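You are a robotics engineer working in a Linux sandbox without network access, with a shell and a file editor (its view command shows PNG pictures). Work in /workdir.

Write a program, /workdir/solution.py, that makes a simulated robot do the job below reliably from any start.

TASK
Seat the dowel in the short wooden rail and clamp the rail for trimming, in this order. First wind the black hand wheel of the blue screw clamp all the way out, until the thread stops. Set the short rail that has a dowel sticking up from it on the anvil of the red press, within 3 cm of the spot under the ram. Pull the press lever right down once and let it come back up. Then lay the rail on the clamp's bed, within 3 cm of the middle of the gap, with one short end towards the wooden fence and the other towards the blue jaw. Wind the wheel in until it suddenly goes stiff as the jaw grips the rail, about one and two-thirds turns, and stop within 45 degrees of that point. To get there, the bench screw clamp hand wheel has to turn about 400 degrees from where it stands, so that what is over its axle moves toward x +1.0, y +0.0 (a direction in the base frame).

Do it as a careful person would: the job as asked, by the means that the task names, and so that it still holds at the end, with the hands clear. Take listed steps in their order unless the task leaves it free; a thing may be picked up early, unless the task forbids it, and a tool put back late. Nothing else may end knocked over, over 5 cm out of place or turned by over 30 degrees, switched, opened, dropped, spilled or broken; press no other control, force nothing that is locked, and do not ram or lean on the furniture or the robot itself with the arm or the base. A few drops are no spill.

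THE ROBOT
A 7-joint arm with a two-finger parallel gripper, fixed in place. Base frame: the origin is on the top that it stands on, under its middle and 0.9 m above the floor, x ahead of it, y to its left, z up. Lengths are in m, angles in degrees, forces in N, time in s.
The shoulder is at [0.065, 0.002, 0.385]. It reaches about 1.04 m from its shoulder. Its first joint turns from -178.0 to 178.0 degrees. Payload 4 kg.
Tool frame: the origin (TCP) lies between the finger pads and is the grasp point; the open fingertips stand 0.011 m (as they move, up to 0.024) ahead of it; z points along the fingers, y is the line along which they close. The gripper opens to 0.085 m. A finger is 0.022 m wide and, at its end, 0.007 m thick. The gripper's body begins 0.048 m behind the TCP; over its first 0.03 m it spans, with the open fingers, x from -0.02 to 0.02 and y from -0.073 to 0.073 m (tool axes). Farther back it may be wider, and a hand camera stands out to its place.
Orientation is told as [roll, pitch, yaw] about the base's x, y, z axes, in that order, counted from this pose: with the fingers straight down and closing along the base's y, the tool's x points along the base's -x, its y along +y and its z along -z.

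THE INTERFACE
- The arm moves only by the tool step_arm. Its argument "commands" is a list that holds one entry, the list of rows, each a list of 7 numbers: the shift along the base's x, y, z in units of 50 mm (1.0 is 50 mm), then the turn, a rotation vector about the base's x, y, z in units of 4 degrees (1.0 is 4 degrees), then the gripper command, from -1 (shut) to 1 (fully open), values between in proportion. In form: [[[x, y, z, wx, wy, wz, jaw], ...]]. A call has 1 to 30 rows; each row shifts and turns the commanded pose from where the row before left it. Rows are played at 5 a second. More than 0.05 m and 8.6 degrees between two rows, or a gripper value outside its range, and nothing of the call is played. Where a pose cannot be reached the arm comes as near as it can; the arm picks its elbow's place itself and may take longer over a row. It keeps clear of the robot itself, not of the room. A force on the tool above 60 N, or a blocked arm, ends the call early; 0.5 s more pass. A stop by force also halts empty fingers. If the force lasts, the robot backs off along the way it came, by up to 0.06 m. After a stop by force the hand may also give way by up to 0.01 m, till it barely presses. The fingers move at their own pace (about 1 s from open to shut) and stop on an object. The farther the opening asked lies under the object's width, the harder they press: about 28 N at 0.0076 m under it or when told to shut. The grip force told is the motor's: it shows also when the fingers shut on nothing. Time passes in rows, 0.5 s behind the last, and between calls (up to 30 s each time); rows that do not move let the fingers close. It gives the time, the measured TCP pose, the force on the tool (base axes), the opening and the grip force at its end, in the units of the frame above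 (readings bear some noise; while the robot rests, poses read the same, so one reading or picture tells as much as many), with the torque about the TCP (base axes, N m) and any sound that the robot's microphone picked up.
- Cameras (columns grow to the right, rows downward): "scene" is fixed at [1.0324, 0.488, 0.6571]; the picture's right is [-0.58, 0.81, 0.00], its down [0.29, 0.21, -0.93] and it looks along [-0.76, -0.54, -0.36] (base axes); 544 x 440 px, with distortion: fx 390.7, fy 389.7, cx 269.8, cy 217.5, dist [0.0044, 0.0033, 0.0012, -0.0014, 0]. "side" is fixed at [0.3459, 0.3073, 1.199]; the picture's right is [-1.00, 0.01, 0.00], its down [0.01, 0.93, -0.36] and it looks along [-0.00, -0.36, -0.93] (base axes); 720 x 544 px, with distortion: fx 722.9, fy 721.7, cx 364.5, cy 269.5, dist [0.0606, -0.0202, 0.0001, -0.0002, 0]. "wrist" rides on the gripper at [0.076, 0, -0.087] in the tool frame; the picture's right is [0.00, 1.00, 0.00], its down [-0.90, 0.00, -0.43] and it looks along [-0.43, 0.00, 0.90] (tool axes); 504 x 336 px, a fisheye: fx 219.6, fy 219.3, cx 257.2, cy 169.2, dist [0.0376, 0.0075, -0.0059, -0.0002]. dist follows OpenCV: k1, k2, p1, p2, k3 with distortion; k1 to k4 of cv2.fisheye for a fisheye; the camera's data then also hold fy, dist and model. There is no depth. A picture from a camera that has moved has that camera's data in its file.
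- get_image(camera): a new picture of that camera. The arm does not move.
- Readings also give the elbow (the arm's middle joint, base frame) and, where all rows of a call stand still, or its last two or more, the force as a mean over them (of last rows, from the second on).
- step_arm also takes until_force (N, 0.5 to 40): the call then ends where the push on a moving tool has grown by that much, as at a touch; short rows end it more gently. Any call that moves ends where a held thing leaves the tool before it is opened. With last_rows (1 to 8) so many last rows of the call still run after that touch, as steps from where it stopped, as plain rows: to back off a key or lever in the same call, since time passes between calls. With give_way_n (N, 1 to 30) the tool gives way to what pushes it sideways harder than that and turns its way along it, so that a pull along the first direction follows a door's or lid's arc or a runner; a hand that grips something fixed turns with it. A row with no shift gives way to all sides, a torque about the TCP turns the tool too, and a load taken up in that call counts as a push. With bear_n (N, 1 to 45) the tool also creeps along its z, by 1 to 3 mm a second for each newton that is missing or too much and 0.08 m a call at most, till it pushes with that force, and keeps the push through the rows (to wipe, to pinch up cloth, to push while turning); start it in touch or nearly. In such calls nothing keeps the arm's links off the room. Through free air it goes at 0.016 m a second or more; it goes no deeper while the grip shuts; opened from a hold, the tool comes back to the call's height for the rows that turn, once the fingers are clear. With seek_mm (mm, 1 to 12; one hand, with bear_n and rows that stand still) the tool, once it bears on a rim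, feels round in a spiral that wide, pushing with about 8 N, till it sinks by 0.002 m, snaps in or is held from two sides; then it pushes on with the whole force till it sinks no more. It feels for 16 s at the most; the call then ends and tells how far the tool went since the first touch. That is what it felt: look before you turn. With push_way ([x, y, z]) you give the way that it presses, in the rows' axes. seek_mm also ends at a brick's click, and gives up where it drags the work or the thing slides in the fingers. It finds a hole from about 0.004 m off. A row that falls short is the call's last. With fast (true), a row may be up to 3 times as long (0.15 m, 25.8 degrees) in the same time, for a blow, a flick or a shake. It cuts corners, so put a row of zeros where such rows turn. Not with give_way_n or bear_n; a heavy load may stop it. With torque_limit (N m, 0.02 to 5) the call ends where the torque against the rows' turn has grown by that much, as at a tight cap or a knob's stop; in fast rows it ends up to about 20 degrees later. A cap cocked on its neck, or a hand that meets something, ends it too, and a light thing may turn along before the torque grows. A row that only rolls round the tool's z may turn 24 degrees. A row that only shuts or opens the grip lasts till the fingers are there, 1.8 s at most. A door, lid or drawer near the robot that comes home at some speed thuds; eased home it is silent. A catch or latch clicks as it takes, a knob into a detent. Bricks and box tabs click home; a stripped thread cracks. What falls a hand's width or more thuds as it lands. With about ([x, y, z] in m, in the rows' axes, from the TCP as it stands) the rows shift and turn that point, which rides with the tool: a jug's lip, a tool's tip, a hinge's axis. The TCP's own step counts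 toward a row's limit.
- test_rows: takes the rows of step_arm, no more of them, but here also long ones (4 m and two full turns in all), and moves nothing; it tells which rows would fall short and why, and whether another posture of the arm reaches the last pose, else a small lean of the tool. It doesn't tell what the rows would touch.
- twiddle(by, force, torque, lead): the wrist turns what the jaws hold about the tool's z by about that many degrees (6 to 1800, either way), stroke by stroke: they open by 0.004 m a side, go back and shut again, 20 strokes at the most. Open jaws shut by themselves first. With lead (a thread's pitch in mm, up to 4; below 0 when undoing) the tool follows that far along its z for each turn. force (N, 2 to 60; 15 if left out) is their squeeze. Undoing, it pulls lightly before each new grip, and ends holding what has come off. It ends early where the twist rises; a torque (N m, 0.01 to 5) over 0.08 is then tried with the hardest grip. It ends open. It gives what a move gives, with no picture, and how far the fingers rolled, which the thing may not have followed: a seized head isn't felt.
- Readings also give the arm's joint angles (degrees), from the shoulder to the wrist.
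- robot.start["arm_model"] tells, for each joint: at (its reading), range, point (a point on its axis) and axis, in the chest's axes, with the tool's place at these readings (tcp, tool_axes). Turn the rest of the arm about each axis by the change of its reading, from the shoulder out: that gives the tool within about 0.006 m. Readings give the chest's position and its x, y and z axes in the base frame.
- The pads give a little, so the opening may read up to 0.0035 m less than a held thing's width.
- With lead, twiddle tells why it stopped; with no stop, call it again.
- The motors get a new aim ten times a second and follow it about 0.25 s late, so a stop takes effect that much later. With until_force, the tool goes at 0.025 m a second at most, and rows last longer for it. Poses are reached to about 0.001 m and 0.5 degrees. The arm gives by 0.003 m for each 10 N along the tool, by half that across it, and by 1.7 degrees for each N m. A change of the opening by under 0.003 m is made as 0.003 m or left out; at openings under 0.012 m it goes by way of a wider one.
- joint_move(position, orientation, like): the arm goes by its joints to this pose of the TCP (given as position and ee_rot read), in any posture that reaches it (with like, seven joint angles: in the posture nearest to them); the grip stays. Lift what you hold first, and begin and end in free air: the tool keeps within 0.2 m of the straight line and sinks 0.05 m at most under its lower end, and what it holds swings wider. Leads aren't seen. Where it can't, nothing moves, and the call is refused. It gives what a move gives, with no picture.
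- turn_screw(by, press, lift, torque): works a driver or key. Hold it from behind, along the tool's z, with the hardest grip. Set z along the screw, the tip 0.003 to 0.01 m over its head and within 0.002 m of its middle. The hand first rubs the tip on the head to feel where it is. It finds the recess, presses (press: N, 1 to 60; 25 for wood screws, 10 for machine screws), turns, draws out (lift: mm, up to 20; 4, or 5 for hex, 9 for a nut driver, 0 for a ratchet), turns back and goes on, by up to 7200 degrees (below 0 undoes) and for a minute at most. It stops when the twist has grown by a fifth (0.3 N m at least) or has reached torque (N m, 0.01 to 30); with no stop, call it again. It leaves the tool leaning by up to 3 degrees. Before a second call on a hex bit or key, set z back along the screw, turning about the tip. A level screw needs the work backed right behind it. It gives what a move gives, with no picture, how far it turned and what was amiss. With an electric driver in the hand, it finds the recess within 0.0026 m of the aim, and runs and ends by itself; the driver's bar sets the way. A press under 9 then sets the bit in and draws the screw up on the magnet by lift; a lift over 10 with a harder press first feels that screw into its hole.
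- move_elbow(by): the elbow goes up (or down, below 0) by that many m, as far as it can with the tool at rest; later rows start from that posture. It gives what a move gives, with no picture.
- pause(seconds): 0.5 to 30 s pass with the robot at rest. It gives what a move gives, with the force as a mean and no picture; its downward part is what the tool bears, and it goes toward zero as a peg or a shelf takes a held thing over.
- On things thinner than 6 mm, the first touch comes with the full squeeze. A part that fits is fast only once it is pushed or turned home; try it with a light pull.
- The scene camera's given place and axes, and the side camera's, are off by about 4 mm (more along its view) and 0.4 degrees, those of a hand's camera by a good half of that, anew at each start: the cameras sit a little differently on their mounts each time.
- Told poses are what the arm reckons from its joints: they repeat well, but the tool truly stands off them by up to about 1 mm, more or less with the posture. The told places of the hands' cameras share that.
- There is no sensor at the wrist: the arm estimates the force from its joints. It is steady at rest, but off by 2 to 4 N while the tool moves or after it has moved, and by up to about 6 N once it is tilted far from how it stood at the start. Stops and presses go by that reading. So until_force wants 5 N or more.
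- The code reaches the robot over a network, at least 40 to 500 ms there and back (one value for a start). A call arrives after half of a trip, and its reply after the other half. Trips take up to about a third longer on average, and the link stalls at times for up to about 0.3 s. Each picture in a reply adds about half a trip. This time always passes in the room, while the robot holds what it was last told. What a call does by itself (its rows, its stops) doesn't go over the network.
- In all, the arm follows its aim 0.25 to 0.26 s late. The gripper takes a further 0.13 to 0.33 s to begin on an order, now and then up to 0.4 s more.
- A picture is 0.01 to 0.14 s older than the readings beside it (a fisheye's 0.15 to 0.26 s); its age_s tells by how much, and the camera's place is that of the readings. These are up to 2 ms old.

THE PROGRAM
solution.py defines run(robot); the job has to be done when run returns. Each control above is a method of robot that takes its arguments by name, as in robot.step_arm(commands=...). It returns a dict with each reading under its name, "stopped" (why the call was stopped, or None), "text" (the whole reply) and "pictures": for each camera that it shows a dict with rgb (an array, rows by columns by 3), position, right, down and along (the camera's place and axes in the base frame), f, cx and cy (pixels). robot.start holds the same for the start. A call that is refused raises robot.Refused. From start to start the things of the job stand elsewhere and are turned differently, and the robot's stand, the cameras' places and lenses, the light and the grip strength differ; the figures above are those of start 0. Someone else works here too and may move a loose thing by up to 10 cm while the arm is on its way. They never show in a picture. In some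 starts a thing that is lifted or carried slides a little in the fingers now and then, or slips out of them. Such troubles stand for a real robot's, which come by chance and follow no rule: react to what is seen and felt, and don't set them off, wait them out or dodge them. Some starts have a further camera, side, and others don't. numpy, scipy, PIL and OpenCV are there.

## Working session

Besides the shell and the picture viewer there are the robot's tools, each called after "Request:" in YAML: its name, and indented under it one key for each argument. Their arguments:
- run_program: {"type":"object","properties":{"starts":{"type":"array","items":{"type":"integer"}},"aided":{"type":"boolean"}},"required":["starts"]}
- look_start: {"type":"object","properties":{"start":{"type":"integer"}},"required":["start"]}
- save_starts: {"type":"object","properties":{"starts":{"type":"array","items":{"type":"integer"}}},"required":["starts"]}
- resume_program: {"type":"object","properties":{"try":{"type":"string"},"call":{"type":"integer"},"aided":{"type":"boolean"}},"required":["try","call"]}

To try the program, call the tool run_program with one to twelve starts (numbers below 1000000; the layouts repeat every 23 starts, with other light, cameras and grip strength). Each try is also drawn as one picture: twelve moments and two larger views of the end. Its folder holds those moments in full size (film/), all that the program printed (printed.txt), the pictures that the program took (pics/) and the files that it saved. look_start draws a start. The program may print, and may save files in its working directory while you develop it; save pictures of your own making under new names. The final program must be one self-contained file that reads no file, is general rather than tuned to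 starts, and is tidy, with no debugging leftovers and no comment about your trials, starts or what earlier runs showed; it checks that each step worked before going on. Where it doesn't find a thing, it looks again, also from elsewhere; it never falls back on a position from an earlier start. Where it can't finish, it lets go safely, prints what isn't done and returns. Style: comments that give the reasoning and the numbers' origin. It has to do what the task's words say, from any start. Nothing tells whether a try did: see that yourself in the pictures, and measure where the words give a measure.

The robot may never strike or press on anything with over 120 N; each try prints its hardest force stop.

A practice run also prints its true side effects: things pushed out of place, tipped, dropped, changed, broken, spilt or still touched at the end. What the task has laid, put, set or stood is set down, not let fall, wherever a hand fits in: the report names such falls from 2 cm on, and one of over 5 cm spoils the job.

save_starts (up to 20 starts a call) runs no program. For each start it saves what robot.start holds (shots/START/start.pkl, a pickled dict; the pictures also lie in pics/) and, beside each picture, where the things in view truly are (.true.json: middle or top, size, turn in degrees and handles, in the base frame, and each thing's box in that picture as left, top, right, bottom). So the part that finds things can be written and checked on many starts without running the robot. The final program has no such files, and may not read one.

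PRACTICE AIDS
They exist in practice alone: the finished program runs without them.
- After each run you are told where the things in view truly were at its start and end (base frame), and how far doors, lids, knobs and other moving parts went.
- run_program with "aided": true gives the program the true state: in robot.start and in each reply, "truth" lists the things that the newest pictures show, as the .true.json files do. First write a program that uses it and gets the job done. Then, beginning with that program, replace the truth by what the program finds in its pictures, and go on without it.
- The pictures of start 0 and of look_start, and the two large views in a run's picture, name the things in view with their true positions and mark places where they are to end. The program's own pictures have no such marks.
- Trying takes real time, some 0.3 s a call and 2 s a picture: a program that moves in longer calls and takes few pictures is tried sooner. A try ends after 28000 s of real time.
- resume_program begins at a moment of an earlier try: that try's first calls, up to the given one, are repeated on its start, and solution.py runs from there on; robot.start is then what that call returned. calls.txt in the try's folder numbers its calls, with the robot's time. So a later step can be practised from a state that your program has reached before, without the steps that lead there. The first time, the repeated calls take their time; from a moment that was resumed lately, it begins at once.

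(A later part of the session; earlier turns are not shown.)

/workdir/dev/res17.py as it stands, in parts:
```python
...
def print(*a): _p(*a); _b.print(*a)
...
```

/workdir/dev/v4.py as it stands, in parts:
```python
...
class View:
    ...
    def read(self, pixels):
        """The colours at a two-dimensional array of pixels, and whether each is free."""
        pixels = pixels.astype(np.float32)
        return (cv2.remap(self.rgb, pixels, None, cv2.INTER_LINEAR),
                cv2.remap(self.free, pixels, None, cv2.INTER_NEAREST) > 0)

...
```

Request:
run_program:
  starts: [46012,46013,46014,46015,46016,46017,46018,46019,46020,46021,46022]

```text
start 46012: the program ran to its end; ended at 385 s after 209 calls; force stops 0; side effects: none; picture: runs/026_start46012/film.png
truly, at the start (base frame, m): bench screw clamp hand wheel middle [0.297, 0.142, 0.04], turned to 400.0 degrees (shut 0.0, open 1800.0); rail with a started dowel middle [0.475, 0.035, 0.015], turned 90.0 degrees; press anvil top [0.6, -0.12, 0.03], turned 180.0 degrees; dowel press lever middle [0.551, -0.165, 0.348], turned to -0.0 degrees (shut 0.0, open 100.0); clamp bed top [0.3, -0.165, 0.018], turned 180.0 degrees; dowel press ram middle [0.6, -0.12, 0.22], slid to -0.0 (shut 0.0, open 0.056)
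truly, at the end (base frame, m): bench screw clamp hand wheel middle [0.302, 0.138, 0.045], turned to 602.8 degrees (shut 0.0, open 1800.0); rail with a started dowel middle [0.309, -0.165, 0.033], turned 90.0 degrees; press anvil top [0.6, -0.12, 0.03], turned 180.0 degrees; dowel press lever middle [0.551, -0.165, 0.348], turned to -0.0 degrees (shut 0.0, open 100.0); clamp bed top [0.3, -0.165, 0.018], turned 180.0 degrees; beech dowel middle [0.309, -0.165, 0.039], slid to 0.016 (shut 0.0, open 0.016); bench screw clamp jaw middle [0.3, -0.053, 0.039], slid to 0.0134 (shut 0.0, open 0.04); pine block with wet glue on its edge middle [0.3, -0.4, 0.019], turned 0.0 degrees; dowel press ram middle [0.6, -0.12, 0.22], slid to 0.0 (shut 0.0, open 0.056); plain pine block middle [0.3, -0.5, 0.019], turned 0.0 degrees
truly, parts that move: bench screw clamp hand wheel turns from 0 (shut) to 1800 (open) degrees: 400 at the start, 0 to 602.8 on the way, 602.8 at the end; dowel press lever turns from 0 (shut) to 100 (open) degrees: -0 at the start, -0 to 79.7 on the way, -0 at the end; dowel press ram slides from 0 (shut) to 56 (open) mm: -0 at the start, -0 to 44.6 on the way, 0 at the end; beech dowel slides from 0 (shut) to 16 (open) mm: 0 at the start, 0 to 16 on the way, 16 at the end; bench screw clamp jaw slides from 0 (shut) to 40 (open) mm: 8.9 at the start, 0 to 13.4 on the way, 13.4 at the end
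The wheel is wound out to its stop.
The rail lies under the ram.
The dowel is pressed home and the lever is back up.
The rail lies in the clamp's gap.
The rail is clamped; the wheel went stiff after 603 degrees.
Done.

start 46013: the program ran to its end; ended at 374 s after 203 calls; force stops 0; side effects: none; picture: runs/026_start46013/film.png
truly, at the start (base frame, m): bench screw clamp hand wheel middle [0.311, -0.109, 0.04], turned to 400.0 degrees (shut 0.0, open 1800.0); rail with a started dowel middle [0.485, -0.382, 0.015], turned 45.0 degrees; press anvil top [0.34, -0.509, 0.03], turned 135.0 degrees; dowel press lever middle [0.273, -0.506, 0.348], turned to -0.0 degrees (shut 0.0, open 100.0); clamp bed top [0.096, -0.329, 0.018], turned 135.0 degrees
truly, at the end (base frame, m): bench screw clamp hand wheel middle [0.311, -0.116, 0.045], turned to 602.6 degrees (shut 0.0, open 1800.0); rail with a started dowel middle [0.102, -0.335, 0.033], turned 45.0 degrees; press anvil top [0.34, -0.509, 0.03], turned 135.0 degrees; dowel press lever middle [0.273, -0.506, 0.348], turned to -0.0 degrees (shut 0.0, open 100.0); clamp bed top [0.096, -0.329, 0.018], turned 135.0 degrees; beech dowel middle [0.102, -0.335, 0.039], slid to 0.016 (shut 0.0, open 0.016); bench screw clamp jaw middle [0.175, -0.249, 0.039], slid to 0.0134 (shut 0.0, open 0.04); pine block with wet glue on its edge middle [-0.071, -0.495, 0.019], turned -45.0 degrees; dowel press ram middle [0.34, -0.509, 0.22], slid to 0.0 (shut 0.0, open 0.056); plain pine block middle [-0.141, -0.566, 0.019], turned -45.0 degrees; lag screw middle [-0.227, -0.458, 0.369], turned 132.0 degrees; lag screw middle [-0.252, -0.433, 0.369], turned 137.0 degrees
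truly, parts that move: bench screw clamp hand wheel turns from 0 (shut) to 1800 (open) degrees: 400 at the start, -0 to 602.9 on the way, 602.6 at the end; dowel press lever turns from 0 (shut) to 100 (open) degrees: -0 at the start, -0 to 79.7 on the way, -0 at the end; dowel press ram slides from 0 (shut) to 56 (open) mm: -0 at the start, -0 to 44.6 on the way, 0 at the end; beech dowel slides from 0 (shut) to 16 (open) mm: 0 at the start, 0 to 16 on the way, 16 at the end; bench screw clamp jaw slides from 0 (shut) to 40 (open) mm: 8.9 at the start, 0 to 13.4 on the way, 13.4 at the end
The wheel is wound out to its stop.
The rail lies under the ram.
The dowel is pressed home and the lever is back up.
The rail lies in the clamp's gap.
The rail is clamped; the wheel went stiff after 602 degrees.
Done.

start 46014: the program ran to its end; ended at 439 s after 212 calls; force stops 0; side effects: none; picture: runs/026_start46014/film.png
truly, at the start (base frame, m): bench screw clamp hand wheel middle [0.11, 0.311, 0.04], turned to 400.0 degrees (shut 0.0, open 1800.0); rail with a started dowel middle [0.313, 0.416, 0.015], turned 135.0 degrees; press anvil top [0.509, 0.339, 0.03], turned -135.0 degrees; dowel press lever middle [0.506, 0.272, 0.348], turned to -0.0 degrees (shut 0.0, open 100.0); clamp bed top [0.329, 0.095, 0.018], turned -135.0 degrees; tile levelling wedge middle [0.454, -0.225, 0.516], turned -138.0 degrees; mending plate middle [0.46, -0.227, 0.436], turned -136.0 degrees; mending plate middle [0.434, -0.249, 0.436], turned -136.0 degrees; second left screw drawer middle [0.467, -0.261, 0.525], slid to 0.0 (shut 0.0, open 0.125); top left screw drawer middle [0.467, -0.261, 0.598], slid to 0.0 (shut 0.0, open 0.125); third left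 screw drawer middle [0.467, -0.261, 0.452], slid to 0.0 (shut 0.0, open 0.125); brass cabinet knob middle [0.375, -0.288, 0.521], turned -117.0 degrees; lag screw middle [0.458, -0.227, 0.369], turned -138.0 degrees; magnetic catch middle [0.364, -0.29, 0.441], turned -136.0 degrees; lag screw middle [0.433, -0.252, 0.369], turned -133.0 degrees; bottom left screw drawer middle [0.467, -0.261, 0.379], slid to 0.0 (shut 0.0, open 0.125)
truly, at the end (base frame, m): bench screw clamp hand wheel middle [0.116, 0.311, 0.045], turned to 603.3 degrees (shut 0.0, open 1800.0); rail with a started dowel middle [0.335, 0.102, 0.033], turned 135.0 degrees; press anvil top [0.509, 0.339, 0.03], turned -135.0 degrees; dowel press lever middle [0.506, 0.272, 0.348], turned to -0.0 degrees (shut 0.0, open 100.0); clamp bed top [0.329, 0.095, 0.018], turned -135.0 degrees; beech dowel middle [0.335, 0.102, 0.039], slid to 0.016 (shut 0.0, open 0.016); bench screw clamp jaw middle [0.249, 0.175, 0.039], slid to 0.0134 (shut 0.0, open 0.04); pine block with wet glue on its edge middle [0.495, -0.071, 0.019], turned 45.0 degrees; dowel press ram middle [0.509, 0.339, 0.22], slid to 0.0 (shut 0.0, open 0.056); plain pine block middle [0.566, -0.142, 0.019], turned 45.0 degrees
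truly, parts that move: bench screw clamp hand wheel turns from 0 (shut) to 1800 (open) degrees: 400 at the start, -0 to 603.3 on the way, 603.3 at the end; dowel press lever turns from 0 (shut) to 100 (open) degrees: -0 at the start, -0 to 79.7 on the way, -0 at the end; second left screw drawer slides from 0 (shut) to 125 (open) mm: 0 at the start, 0 to 0 on the way, 0 at the end; top left screw drawer slides from 0 (shut) to 125 (open) mm: 0 at the start, 0 to 0 on the way, 0 at the end; third left screw drawer slides from 0 (shut) to 125 (open) mm: 0 at the start, 0 to 0 on the way, 0 at the end; bottom left screw drawer slides from 0 (shut) to 125 (open) mm: 0 at the start, 0 to 0 on the way, 0 at the end; dowel press ram slides from 0 (shut) to 56 (open) mm: -0 at the start, -0 to 44.6 on the way, 0 at the end; beech dowel slides from 0 (shut) to 16 (open) mm: 0 at the start, 0 to 16 on the way, 16 at the end
The wheel is wound out to its stop.
The rail lies under the ram.
The dowel is pressed home and the lever is back up.
The rail lies in the clamp's gap.
The rail is clamped; the wheel went stiff after 601 degrees.
Done.

start 46015: the program ran to its end; ended at 418 s after 229 calls; force stops 0; side effects: none; picture: runs/026_start46015/film.png
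truly, at the start (base frame, m): bench screw clamp hand wheel middle [0.11, 0.311, 0.04], turned to 400.0 degrees (shut 0.0, open 1800.0); rail with a started dowel middle [0.57, 0.452, 0.015], turned 135.0 degrees; press anvil top [0.509, 0.339, 0.03], turned -135.0 degrees; dowel press lever middle [0.506, 0.272, 0.348], turned to -0.0 degrees (shut 0.0, open 100.0); clamp bed top [0.329, 0.095, 0.018], turned -135.0 degrees; dowel press ram middle [0.509, 0.339, 0.22], slid to -0.0 (shut 0.0, open 0.056)
truly, at the end (base frame, m): bench screw clamp hand wheel middle [0.116, 0.311, 0.045], turned to 603.5 degrees (shut 0.0, open 1800.0); rail with a started dowel middle [0.334, 0.1, 0.033], turned 135.0 degrees; press anvil top [0.509, 0.339, 0.03], turned -135.0 degrees; dowel press lever middle [0.506, 0.272, 0.348], turned to -0.0 degrees (shut 0.0, open 100.0); clamp bed top [0.329, 0.095, 0.018], turned -135.0 degrees; beech dowel middle [0.334, 0.1, 0.039], slid to 0.016 (shut 0.0, open 0.016); bench screw clamp jaw middle [0.249, 0.175, 0.039], slid to 0.0134 (shut 0.0, open 0.04); pine block with wet glue on its edge middle [0.495, -0.071, 0.019], turned 45.0 degrees; dowel press ram middle [0.509, 0.339, 0.22], slid to 0.0 (shut 0.0, open 0.056); plain pine block middle [0.566, -0.141, 0.019], turned 45.0 degrees; lag screw middle [0.433, -0.252, 0.369], turned -133.0 degrees
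truly, parts that move: bench screw clamp hand wheel turns from 0 (shut) to 1800 (open) degrees: 400 at the start, -0 to 603.5 on the way, 603.5 at the end; dowel press lever turns from 0 (shut) to 100 (open) degrees: -0 at the start, -0 to 79.7 on the way, -0 at the end; dowel press ram slides from 0 (shut) to 56 (open) mm: -0 at the start, -0 to 44.6 on the way, 0 at the end; beech dowel slides from 0 (shut) to 16 (open) mm: 0 at the start, 0 to 16 on the way, 16 at the end; bench screw clamp jaw slides from 0 (shut) to 40 (open) mm: 8.9 at the start, 0 to 13.4 on the way, 13.4 at the end; disc sander stop key slides from 0 (shut) to 4 (open) mm: -0 at the start, -0 to -0 on the way, -0 at the end; disc sander start key slides from 0 (shut) to 4 (open) mm: -0 at the start, -0 to -0 on the way, -0 at the end; disc sander abrasive disc turns from 0 (shut) to 360 (open) degrees: 0 at the start, 0 to 0 on the way, 0 at the end
The wheel is wound out to its stop.
The rail lies under the ram.
The dowel is pressed home and the lever is back up.
The rail lies in the clamp's gap.
The rail is clamped; the wheel went stiff after 601 degrees.
Done.

start 46016: the program ran to its end; ended at 351 s after 207 calls; force stops 0; side effects: none; picture: runs/026_start46016/film.png
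truly, at the start (base frame, m): bench screw clamp hand wheel middle [0.11, 0.311, 0.04], turned to 400.0 degrees (shut 0.0, open 1800.0); rail with a started dowel middle [0.355, 0.362, 0.015], turned 135.0 degrees; press anvil top [0.509, 0.339, 0.03], turned -135.0 degrees; dowel press lever middle [0.506, 0.272, 0.348], turned to -0.0 degrees (shut 0.0, open 100.0); clamp bed top [0.329, 0.095, 0.018], turned -135.0 degrees
truly, at the end (base frame, m): bench screw clamp hand wheel middle [0.116, 0.311, 0.045], turned to 602.4 degrees (shut 0.0, open 1800.0); rail with a started dowel middle [0.336, 0.102, 0.033], turned 135.0 degrees; press anvil top [0.509, 0.339, 0.03], turned -135.0 degrees; dowel press lever middle [0.506, 0.272, 0.348], turned to -0.0 degrees (shut 0.0, open 100.0); clamp bed top [0.329, 0.095, 0.018], turned -135.0 degrees; beech dowel middle [0.336, 0.102, 0.039], slid to 0.016 (shut 0.0, open 0.016); bench screw clamp jaw middle [0.249, 0.175, 0.039], slid to 0.0134 (shut 0.0, open 0.04); pine block with wet glue on its edge middle [0.495, -0.071, 0.019], turned 45.0 degrees; dowel press ram middle [0.509, 0.339, 0.22], slid to 0.0 (shut 0.0, open 0.056); plain pine block middle [0.566, -0.142, 0.019], turned 45.0 degrees; lag screw middle [0.433, -0.252, 0.369], turned -133.0 degrees
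truly, parts that move: bench screw clamp hand wheel turns from 0 (shut) to 1800 (open) degrees: 400 at the start, -0 to 602.7 on the way, 602.4 at the end; dowel press lever turns from 0 (shut) to 100 (open) degrees: -0 at the start, -0 to 79.7 on the way, -0 at the end; dowel press ram slides from 0 (shut) to 56 (open) mm: -0 at the start, -0 to 44.6 on the way, 0 at the end; beech dowel slides from 0 (shut) to 16 (open) mm: 0 at the start, 0 to 16 on the way, 16 at the end; bench screw clamp jaw slides from 0 (shut) to 40 (open) mm: 8.9 at the start, 0 to 13.4 on the way, 13.4 at the end
The wheel is wound out to its stop.
The rail lies under the ram.
The dowel is pressed home and the lever is back up.
The rail lies in the clamp's gap.
The rail is clamped; the wheel went stiff after 600 degrees.
Done.

start 46017: the program ran to its end; ended at 357 s after 205 calls; force stops 0; side effects: none; picture: runs/026_start46017/film.png
truly, at the start (base frame, m): bench screw clamp hand wheel middle [0.11, 0.311, 0.04], turned to 400.0 degrees (shut 0.0, open 1800.0); rail with a started dowel middle [0.362, 0.392, 0.015], turned 135.0 degrees; press anvil top [0.509, 0.339, 0.03], turned -135.0 degrees; dowel press lever middle [0.506, 0.272, 0.348], turned to -0.0 degrees (shut 0.0, open 100.0); clamp bed top [0.329, 0.095, 0.018], turned -135.0 degrees; tile levelling wedge middle [0.454, -0.225, 0.516], turned -138.0 degrees; mending plate middle [0.46, -0.227, 0.436], turned -136.0 degrees; mending plate middle [0.434, -0.249, 0.436], turned -136.0 degrees; second left screw drawer middle [0.467, -0.261, 0.525], slid to 0.0 (shut 0.0, open 0.125); top left screw drawer middle [0.467, -0.261, 0.598], slid to 0.0 (shut 0.0, open 0.125); third left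 screw drawer middle [0.467, -0.261, 0.452], slid to 0.0 (shut 0.0, open 0.125); lag screw middle [0.458, -0.227, 0.369], turned -138.0 degrees; brass cabinet knob middle [0.375, -0.288, 0.521], turned -117.0 degrees; magnetic catch middle [0.364, -0.29, 0.441], turned -136.0 degrees; lag screw middle [0.433, -0.252, 0.369], turned -133.0 degrees; dowel press ram middle [0.509, 0.339, 0.22], slid to -0.0 (shut 0.0, open 0.056)
truly, at the end (base frame, m): bench screw clamp hand wheel middle [0.116, 0.311, 0.045], turned to 603.8 degrees (shut 0.0, open 1800.0); rail with a started dowel middle [0.336, 0.102, 0.033], turned 135.0 degrees; press anvil top [0.509, 0.339, 0.03], turned -135.0 degrees; dowel press lever middle [0.506, 0.272, 0.348], turned to -0.0 degrees (shut 0.0, open 100.0); clamp bed top [0.329, 0.095, 0.018], turned -135.0 degrees; beech dowel middle [0.336, 0.102, 0.039], slid to 0.016 (shut 0.0, open 0.016); bench screw clamp jaw middle [0.249, 0.175, 0.039], slid to 0.0134 (shut 0.0, open 0.04); pine block with wet glue on its edge middle [0.495, -0.071, 0.019], turned 45.0 degrees; dowel press ram middle [0.509, 0.339, 0.22], slid to 0.0 (shut 0.0, open 0.056); plain pine block middle [0.566, -0.142, 0.019], turned 45.0 degrees
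truly, parts that move: bench screw clamp hand wheel turns from 0 (shut) to 1800 (open) degrees: 400 at the start, 0 to 603.8 on the way, 603.8 at the end; dowel press lever turns from 0 (shut) to 100 (open) degrees: -0 at the start, -0 to 79.7 on the way, -0 at the end; second left screw drawer slides from 0 (shut) to 125 (open) mm: 0 at the start, 0 to 0 on the way, 0 at the end; top left screw drawer slides from 0 (shut) to 125 (open) mm: 0 at the start, 0 to 0 on the way, 0 at the end; third left screw drawer slides from 0 (shut) to 125 (open) mm: 0 at the start, 0 to 0 on the way, 0 at the end; dowel press ram slides from 0 (shut) to 56 (open) mm: -0 at the start, -0 to 44.6 on the way, 0 at the end; beech dowel slides from 0 (shut) to 16 (open) mm: 0 at the start, 0 to 16 on the way, 16 at the end; bench screw clamp jaw slides from 0 (shut) to 40 (open) mm: 8.9 at the start, 0 to 13.4 on the way, 13.4 at the end
The wheel is wound out to its stop.
The rail lies under the ram.
The dowel is pressed home and the lever is back up.
The rail lies in the clamp's gap.
The rail is clamped; the wheel went stiff after 601 degrees.
Done.

start 46018: the program ran to its end; ended at 396 s after 233 calls; force stops 0; side effects: none; picture: runs/026_start46018/film.png
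truly, at the start (base frame, m): bench screw clamp hand wheel middle [0.11, 0.311, 0.04], turned to 400.0 degrees (shut 0.0, open 1800.0); rail with a started dowel middle [0.309, 0.35, 0.015], turned 135.0 degrees; press anvil top [0.509, 0.339, 0.03], turned -135.0 degrees; dowel press lever middle [0.506, 0.272, 0.348], turned to -0.0 degrees (shut 0.0, open 100.0); clamp bed top [0.329, 0.095, 0.018], turned -135.0 degrees
truly, at the end (base frame, m): bench screw clamp hand wheel middle [0.116, 0.311, 0.045], turned to 602.7 degrees (shut 0.0, open 1800.0); rail with a started dowel middle [0.337, 0.103, 0.033], turned 135.0 degrees; press anvil top [0.509, 0.339, 0.03], turned -135.0 degrees; dowel press lever middle [0.506, 0.272, 0.348], turned to -0.0 degrees (shut 0.0, open 100.0); clamp bed top [0.329, 0.095, 0.018], turned -135.0 degrees; beech dowel middle [0.337, 0.103, 0.039], slid to 0.016 (shut 0.0, open 0.016); bench screw clamp jaw middle [0.249, 0.175, 0.039], slid to 0.0134 (shut 0.0, open 0.04); pine block with wet glue on its edge middle [0.495, -0.071, 0.019], turned 45.0 degrees; dowel press ram middle [0.509, 0.339, 0.22], slid to 0.0 (shut 0.0, open 0.056); plain pine block middle [0.566, -0.142, 0.019], turned 45.0 degrees
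truly, parts that move: bench screw clamp hand wheel turns from 0 (shut) to 1800 (open) degrees: 400 at the start, -0 to 602.7 on the way, 602.7 at the end; dowel press lever turns from 0 (shut) to 100 (open) degrees: -0 at the start, -0 to 79.7 on the way, -0 at the end; dowel press ram slides from 0 (shut) to 56 (open) mm: -0 at the start, -0 to 44.6 on the way, 0 at the end; beech dowel slides from 0 (shut) to 16 (open) mm: 0 at the start, 0 to 16 on the way, 16 at the end; bench screw clamp jaw slides from 0 (shut) to 40 (open) mm: 8.9 at the start, 0 to 13.4 on the way, 13.4 at the end
The wheel is wound out to its stop.
The rail lies under the ram.
The dowel is pressed home and the lever is back up.
The rail has slipped out of the fingers.
The rail has slipped out of the fingers.
The rail lies in the clamp's gap.
The rail is clamped; the wheel went stiff after 600 degrees.
Done.

start 46019: the program ran to its end; ended at 460 s after 236 calls; force stops 0; side effects: none; picture: runs/026_start46019/film.png
truly, at the start (base frame, m): bench screw clamp hand wheel middle [0.11, 0.311, 0.04], turned to 400.0 degrees (shut 0.0, open 1800.0); rail with a started dowel middle [0.218, 0.313, 0.015], turned 135.0 degrees; press anvil top [0.509, 0.339, 0.03], turned -135.0 degrees; dowel press lever middle [0.506, 0.272, 0.348], turned to -0.0 degrees (shut 0.0, open 100.0); clamp bed top [0.329, 0.095, 0.018], turned -135.0 degrees; dowel press ram middle [0.509, 0.339, 0.22], slid to -0.0 (shut 0.0, open 0.056)
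truly, at the end (base frame, m): bench screw clamp hand wheel middle [0.116, 0.311, 0.045], turned to 603.9 degrees (shut 0.0, open 1800.0); rail with a started dowel middle [0.335, 0.101, 0.033], turned 135.0 degrees; press anvil top [0.509, 0.339, 0.03], turned -135.0 degrees; dowel press lever middle [0.506, 0.272, 0.348], turned to -0.0 degrees (shut 0.0, open 100.0); clamp bed top [0.329, 0.095, 0.018], turned -135.0 degrees; beech dowel middle [0.335, 0.101, 0.039], slid to 0.016 (shut 0.0, open 0.016); bench screw clamp jaw middle [0.249, 0.175, 0.039], slid to 0.0134 (shut 0.0, open 0.04); pine block with wet glue on its edge middle [0.495, -0.071, 0.019], turned 45.0 degrees; dowel press ram middle [0.509, 0.339, 0.22], slid to 0.0 (shut 0.0, open 0.056); plain pine block middle [0.566, -0.141, 0.019], turned 45.0 degrees; lag screw middle [0.458, -0.227, 0.369], turned -138.0 degrees; lag screw middle [0.433, -0.252, 0.369], turned -133.0 degrees
truly, parts that move: bench screw clamp hand wheel turns from 0 (shut) to 1800 (open) degrees: 400 at the start, 0 to 603.9 on the way, 603.9 at the end; dowel press lever turns from 0 (shut) to 100 (open) degrees: -0 at the start, -0 to 79.7 on the way, -0 at the end; dowel press ram slides from 0 (shut) to 56 (open) mm: -0 at the start, -0 to 44.6 on the way, 0 at the end; beech dowel slides from 0 (shut) to 16 (open) mm: 0 at the start, 0 to 16 on the way, 16 at the end; bench screw clamp jaw slides from 0 (shut) to 40 (open) mm: 8.9 at the start, 0 to 13.4 on the way, 13.4 at the end; disc sander stop key slides from 0 (shut) to 4 (open) mm: -0 at the start, -0 to -0 on the way, -0 at the end
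The wheel is wound out to its stop.
The rail lies under the ram.
The dowel is pressed home and the lever is back up.
The hand touched something.
The rail lies in the clamp's gap.
The rail is clamped; the wheel went stiff after 601 degrees.
Done.

start 46020: the program ran to its end; ended at 414 s after 209 calls; force stops 0; side effects: none; picture: runs/026_start46020/film.png
truly, at the start (base frame, m): bench screw clamp hand wheel middle [0.11, 0.311, 0.04], turned to 400.0 degrees (shut 0.0, open 1800.0); rail with a started dowel middle [0.318, 0.431, 0.015], turned 135.0 degrees; press anvil top [0.509, 0.339, 0.03], turned -135.0 degrees; dowel press lever middle [0.506, 0.272, 0.348], turned to -0.0 degrees (shut 0.0, open 100.0); clamp bed top [0.329, 0.095, 0.018], turned -135.0 degrees; tile levelling wedge middle [0.454, -0.225, 0.516], turned -138.0 degrees; mending plate middle [0.46, -0.227, 0.436], turned -136.0 degrees; mending plate middle [0.434, -0.249, 0.436], turned -136.0 degrees; second left screw drawer middle [0.467, -0.261, 0.525], slid to 0.0 (shut 0.0, open 0.125); top left screw drawer middle [0.467, -0.261, 0.598], slid to 0.0 (shut 0.0, open 0.125); third left screw drawer middle [0.467, -0.261, 0.452], slid to 0.0 (shut 0.0, open 0.125); lag screw middle [0.458, -0.227, 0.369], turned -138.0 degrees; magnetic catch middle [0.364, -0.29, 0.441], turned -136.0 degrees; lag screw middle [0.433, -0.252, 0.369], turned -133.0 degrees; bottom left screw drawer middle [0.467, -0.261, 0.379], slid to 0.0 (shut 0.0, open 0.125); hex nut middle [0.377, -0.28, 0.367], turned -124.0 degrees
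truly, at the end (base frame, m): bench screw clamp hand wheel middle [0.116, 0.311, 0.045], turned to 603.9 degrees (shut 0.0, open 1800.0); rail with a started dowel middle [0.335, 0.102, 0.033], turned 135.0 degrees; press anvil top [0.509, 0.339, 0.03], turned -135.0 degrees; dowel press lever middle [0.506, 0.272, 0.348], turned to -0.0 degrees (shut 0.0, open 100.0); clamp bed top [0.329, 0.095, 0.018], turned -135.0 degrees; beech dowel middle [0.335, 0.102, 0.039], slid to 0.016 (shut 0.0, open 0.016); bench screw clamp jaw middle [0.249, 0.175, 0.039], slid to 0.0134 (shut 0.0, open 0.04); pine block with wet glue on its edge middle [0.495, -0.071, 0.019], turned 45.0 degrees; dowel press ram middle [0.509, 0.339, 0.22], slid to 0.0 (shut 0.0, open 0.056); plain pine block middle [0.566, -0.142, 0.019], turned 45.0 degrees; lag screw middle [0.458, -0.227, 0.369], turned -138.0 degrees
truly, parts that move: bench screw clamp hand wheel turns from 0 (shut) to 1800 (open) degrees: 400 at the start, -0 to 603.9 on the way, 603.9 at the end; dowel press lever turns from 0 (shut) to 100 (open) degrees: -0 at the start, -0 to 79.7 on the way, -0 at the end; second left screw drawer slides from 0 (shut) to 125 (open) mm: 0 at the start, 0 to 0 on the way, 0 at the end; top left screw drawer slides from 0 (shut) to 125 (open) mm: 0 at the start, 0 to 0 on the way, 0 at the end; third left screw drawer slides from 0 (shut) to 125 (open) mm: 0 at the start, 0 to 0 on the way, 0 at the end; bottom left screw drawer slides from 0 (shut) to 125 (open) mm: 0 at the start, 0 to 0 on the way, 0 at the end; dowel press ram slides from 0 (shut) to 56 (open) mm: -0 at the start, -0 to 44.6 on the way, 0 at the end; beech dowel slides from 0 (shut) to 16 (open) mm: 0 at the start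, 0 to 16 on the way, 16 at the end
The wheel is wound out to its stop.
The rail lies under the ram.
The dowel is pressed home and the lever is back up.
The rail lies in the clamp's gap.
The rail is clamped; the wheel went stiff after 601 degrees.
Done.

start 46021: the program ran to its end; ended at 392 s after 207 calls; force stops 0; side effects: none; picture: runs/026_start46021/film.png
truly, at the start (base frame, m): bench screw clamp hand wheel middle [0.297, 0.142, 0.04], turned to 400.0 degrees (shut 0.0, open 1800.0); rail with a started dowel middle [0.471, 0.007, 0.015], turned 90.0 degrees; press anvil top [0.6, -0.12, 0.03], turned 180.0 degrees; dowel press lever middle [0.551, -0.165, 0.348], turned to -0.0 degrees (shut 0.0, open 100.0); clamp bed top [0.3, -0.165, 0.018], turned 180.0 degrees
truly, at the end (base frame, m): bench screw clamp hand wheel middle [0.302, 0.138, 0.045], turned to 603.1 degrees (shut 0.0, open 1800.0); rail with a started dowel middle [0.308, -0.165, 0.033], turned 90.0 degrees; press anvil top [0.6, -0.12, 0.03], turned 180.0 degrees; dowel press lever middle [0.551, -0.165, 0.348], turned to -0.0 degrees (shut 0.0, open 100.0); clamp bed top [0.3, -0.165, 0.018], turned 180.0 degrees; beech dowel middle [0.308, -0.165, 0.039], slid to 0.016 (shut 0.0, open 0.016); bench screw clamp jaw middle [0.3, -0.053, 0.039], slid to 0.0134 (shut 0.0, open 0.04); pine block with wet glue on its edge middle [0.3, -0.4, 0.019], turned 0.0 degrees; dowel press ram middle [0.6, -0.12, 0.22], slid to 0.0 (shut 0.0, open 0.056); plain pine block middle [0.3, -0.5, 0.019], turned 0.0 degrees; lag screw middle [0.128, -0.485, 0.369], turned -178.0 degrees
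truly, parts that move: bench screw clamp hand wheel turns from 0 (shut) to 1800 (open) degrees: 400 at the start, -0 to 603.1 on the way, 603.1 at the end; dowel press lever turns from 0 (shut) to 100 (open) degrees: -0 at the start, -0 to 79.7 on the way, -0 at the end; dowel press ram slides from 0 (shut) to 56 (open) mm: -0 at the start, -0 to 44.6 on the way, 0 at the end; beech dowel slides from 0 (shut) to 16 (open) mm: 0 at the start, 0 to 16 on the way, 16 at the end; bench screw clamp jaw slides from 0 (shut) to 40 (open) mm: 8.9 at the start, 0 to 13.4 on the way, 13.4 at the end
The wheel is wound out to its stop.
The rail lies under the ram.
The dowel is pressed home and the lever is back up.
The rail lies in the clamp's gap.
The rail is clamped; the wheel went stiff after 601 degrees.
Done.

start 46022: the program ran to its end; ended at 436 s after 238 calls; force stops 0; side effects: none; picture: runs/026_start46022/film.png
truly, at the start (base frame, m): bench screw clamp hand wheel middle [0.11, 0.311, 0.04], turned to 400.0 degrees (shut 0.0, open 1800.0); rail with a started dowel middle [0.444, 0.537, 0.015], turned 135.0 degrees; press anvil top [0.509, 0.339, 0.03], turned -135.0 degrees; dowel press lever middle [0.506, 0.272, 0.348], turned to -0.0 degrees (shut 0.0, open 100.0); clamp bed top [0.329, 0.095, 0.018], turned -135.0 degrees; dowel press ram middle [0.509, 0.339, 0.22], slid to -0.0 (shut 0.0, open 0.056)
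truly, at the end (base frame, m): bench screw clamp hand wheel middle [0.116, 0.311, 0.045], turned to 603.1 degrees (shut 0.0, open 1800.0); rail with a started dowel middle [0.336, 0.102, 0.033], turned 135.0 degrees; press anvil top [0.509, 0.339, 0.03], turned -135.0 degrees; dowel press lever middle [0.506, 0.272, 0.348], turned to -0.0 degrees (shut 0.0, open 100.0); clamp bed top [0.329, 0.095, 0.018], turned -135.0 degrees; beech dowel middle [0.336, 0.102, 0.039], slid to 0.016 (shut 0.0, open 0.016); bench screw clamp jaw middle [0.249, 0.175, 0.039], slid to 0.0134 (shut 0.0, open 0.04); pine block with wet glue on its edge middle [0.495, -0.071, 0.019], turned 45.0 degrees; dowel press ram middle [0.509, 0.339, 0.22], slid to 0.0 (shut 0.0, open 0.056); plain pine block middle [0.566, -0.142, 0.019], turned 45.0 degrees; lag screw middle [0.458, -0.227, 0.369], turned -138.0 degrees
truly, parts that move: bench screw clamp hand wheel turns from 0 (shut) to 1800 (open) degrees: 400 at the start, 0 to 603.5 on the way, 603.1 at the end; dowel press lever turns from 0 (shut) to 100 (open) degrees: -0 at the start, -0 to 79.7 on the way, -0 at the end; dowel press ram slides from 0 (shut) to 56 (open) mm: -0 at the start, -0 to 44.6 on the way, 0 at the end; beech dowel slides from 0 (shut) to 16 (open) mm: 0 at the start, 0 to 16 on the way, 16 at the end; bench screw clamp jaw slides from 0 (shut) to 40 (open) mm: 8.9 at the start, 0 to 13.4 on the way, 13.4 at the end; disc sander stop key slides from 0 (shut) to 4 (open) mm: -0 at the start, -0 to -0 on the way, -0 at the end
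The wheel is wound out to its stop.
The rail lies under the ram.
The dowel is pressed home and the lever is back up.
The rail lies in the clamp's gap.
The rail is clamped; the wheel went stiff after 603 degrees.
Done.
```

```bash
cd /workdir && for d in runs/025_* runs/026_*; do cmp -s solution.py $d/solution.py || echo differs $d; done; ls -d runs/025_* runs/026_* | wc -l
for k in "slipped out" "has slid" "hand touched" "rail touched" "missed the rail" "Stopped" "^Done"; do echo "$k: $(cat runs/02[56]_*/printed.txt | grep -c "$k") times in $(grep -l "$k" runs/02[56]_*/printed.txt | wc -l) tries"; done
python3 - <<'E'
import cv2,glob,numpy as np
ims=[]
for d in sorted(glob.glob('/workdir/runs/02[56]_*')):
    im=cv2.resize(cv2.imread(sorted(glob.glob(d+'/pics/*_wrist.png'))[-1]),(252,168),interpolation=cv2.INTER_AREA)
    cv2.putText(im,d[-5:],(3,14),0,0.5,(0,255,255),1); ims.append(im)
ims.append(np.zeros_like(ims[0]))
cv2.imwrite('/workdir/dev/z.png',np.vstack([np.hstack(ims[i:i+6]) for i in range(0,24,6)]))
E
```

```text
23
slipped out: 7 times in 5 tries
has slid: 2 times in 2 tries
hand touched: 2 times in 2 tries
rail touched: 0 times in 0 tries
missed the rail: 0 times in 0 tries
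Stopped: 0 times in 0 tries
^Done: 23 times in 23 tries
```

View /workdir/dev/z.png

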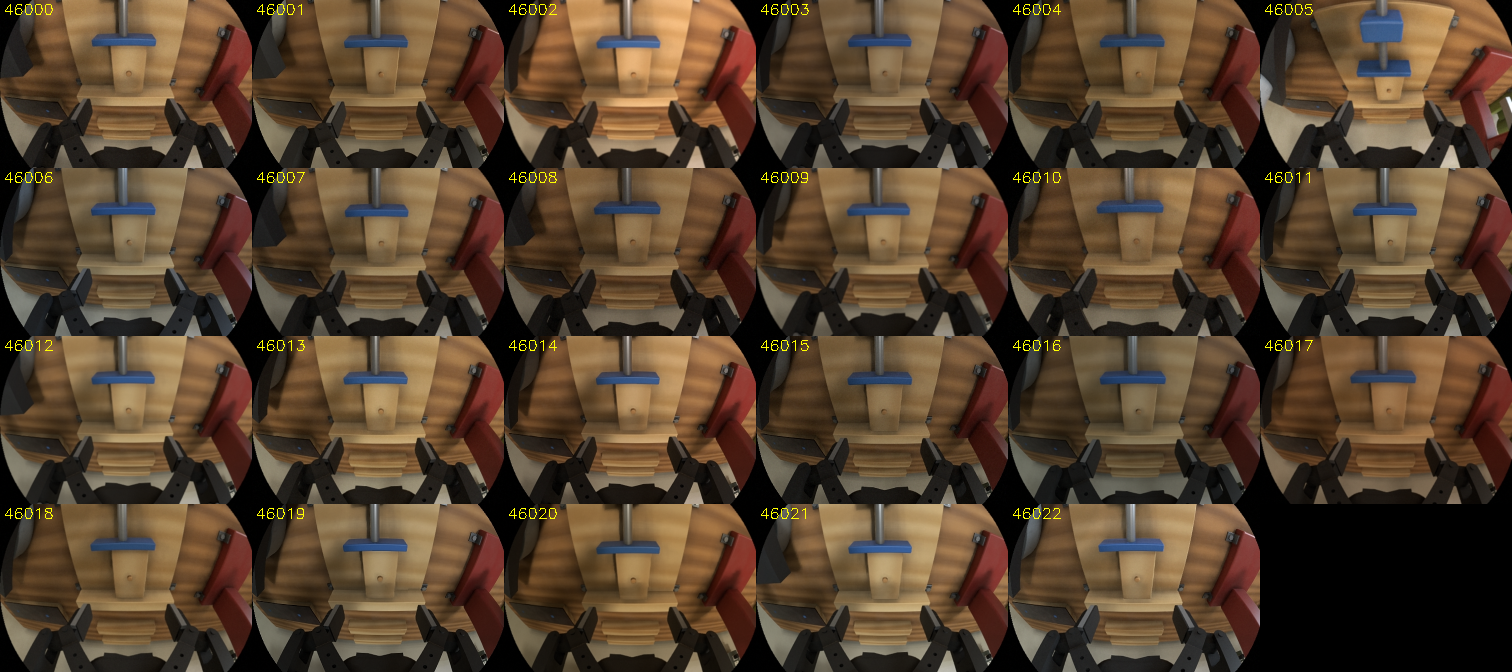

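```bash
cd /workdir && cmp solution.py dev/v4.py && echo "identical to tested build" && wc -l solution.py && python3 -c "import ast;t=ast.parse(open('solution.py').read());print('run defined:', any(getattr(n,'name','')=='run' for n in t.body))" && (grep -nE "\bopen\(|pickle|truth|imwrite|np\.save|np\.load" solution.py || echo "no file access or aids")
```

```text
identical to tested build
1157 solution.py
run defined: True
no file access or aids
```

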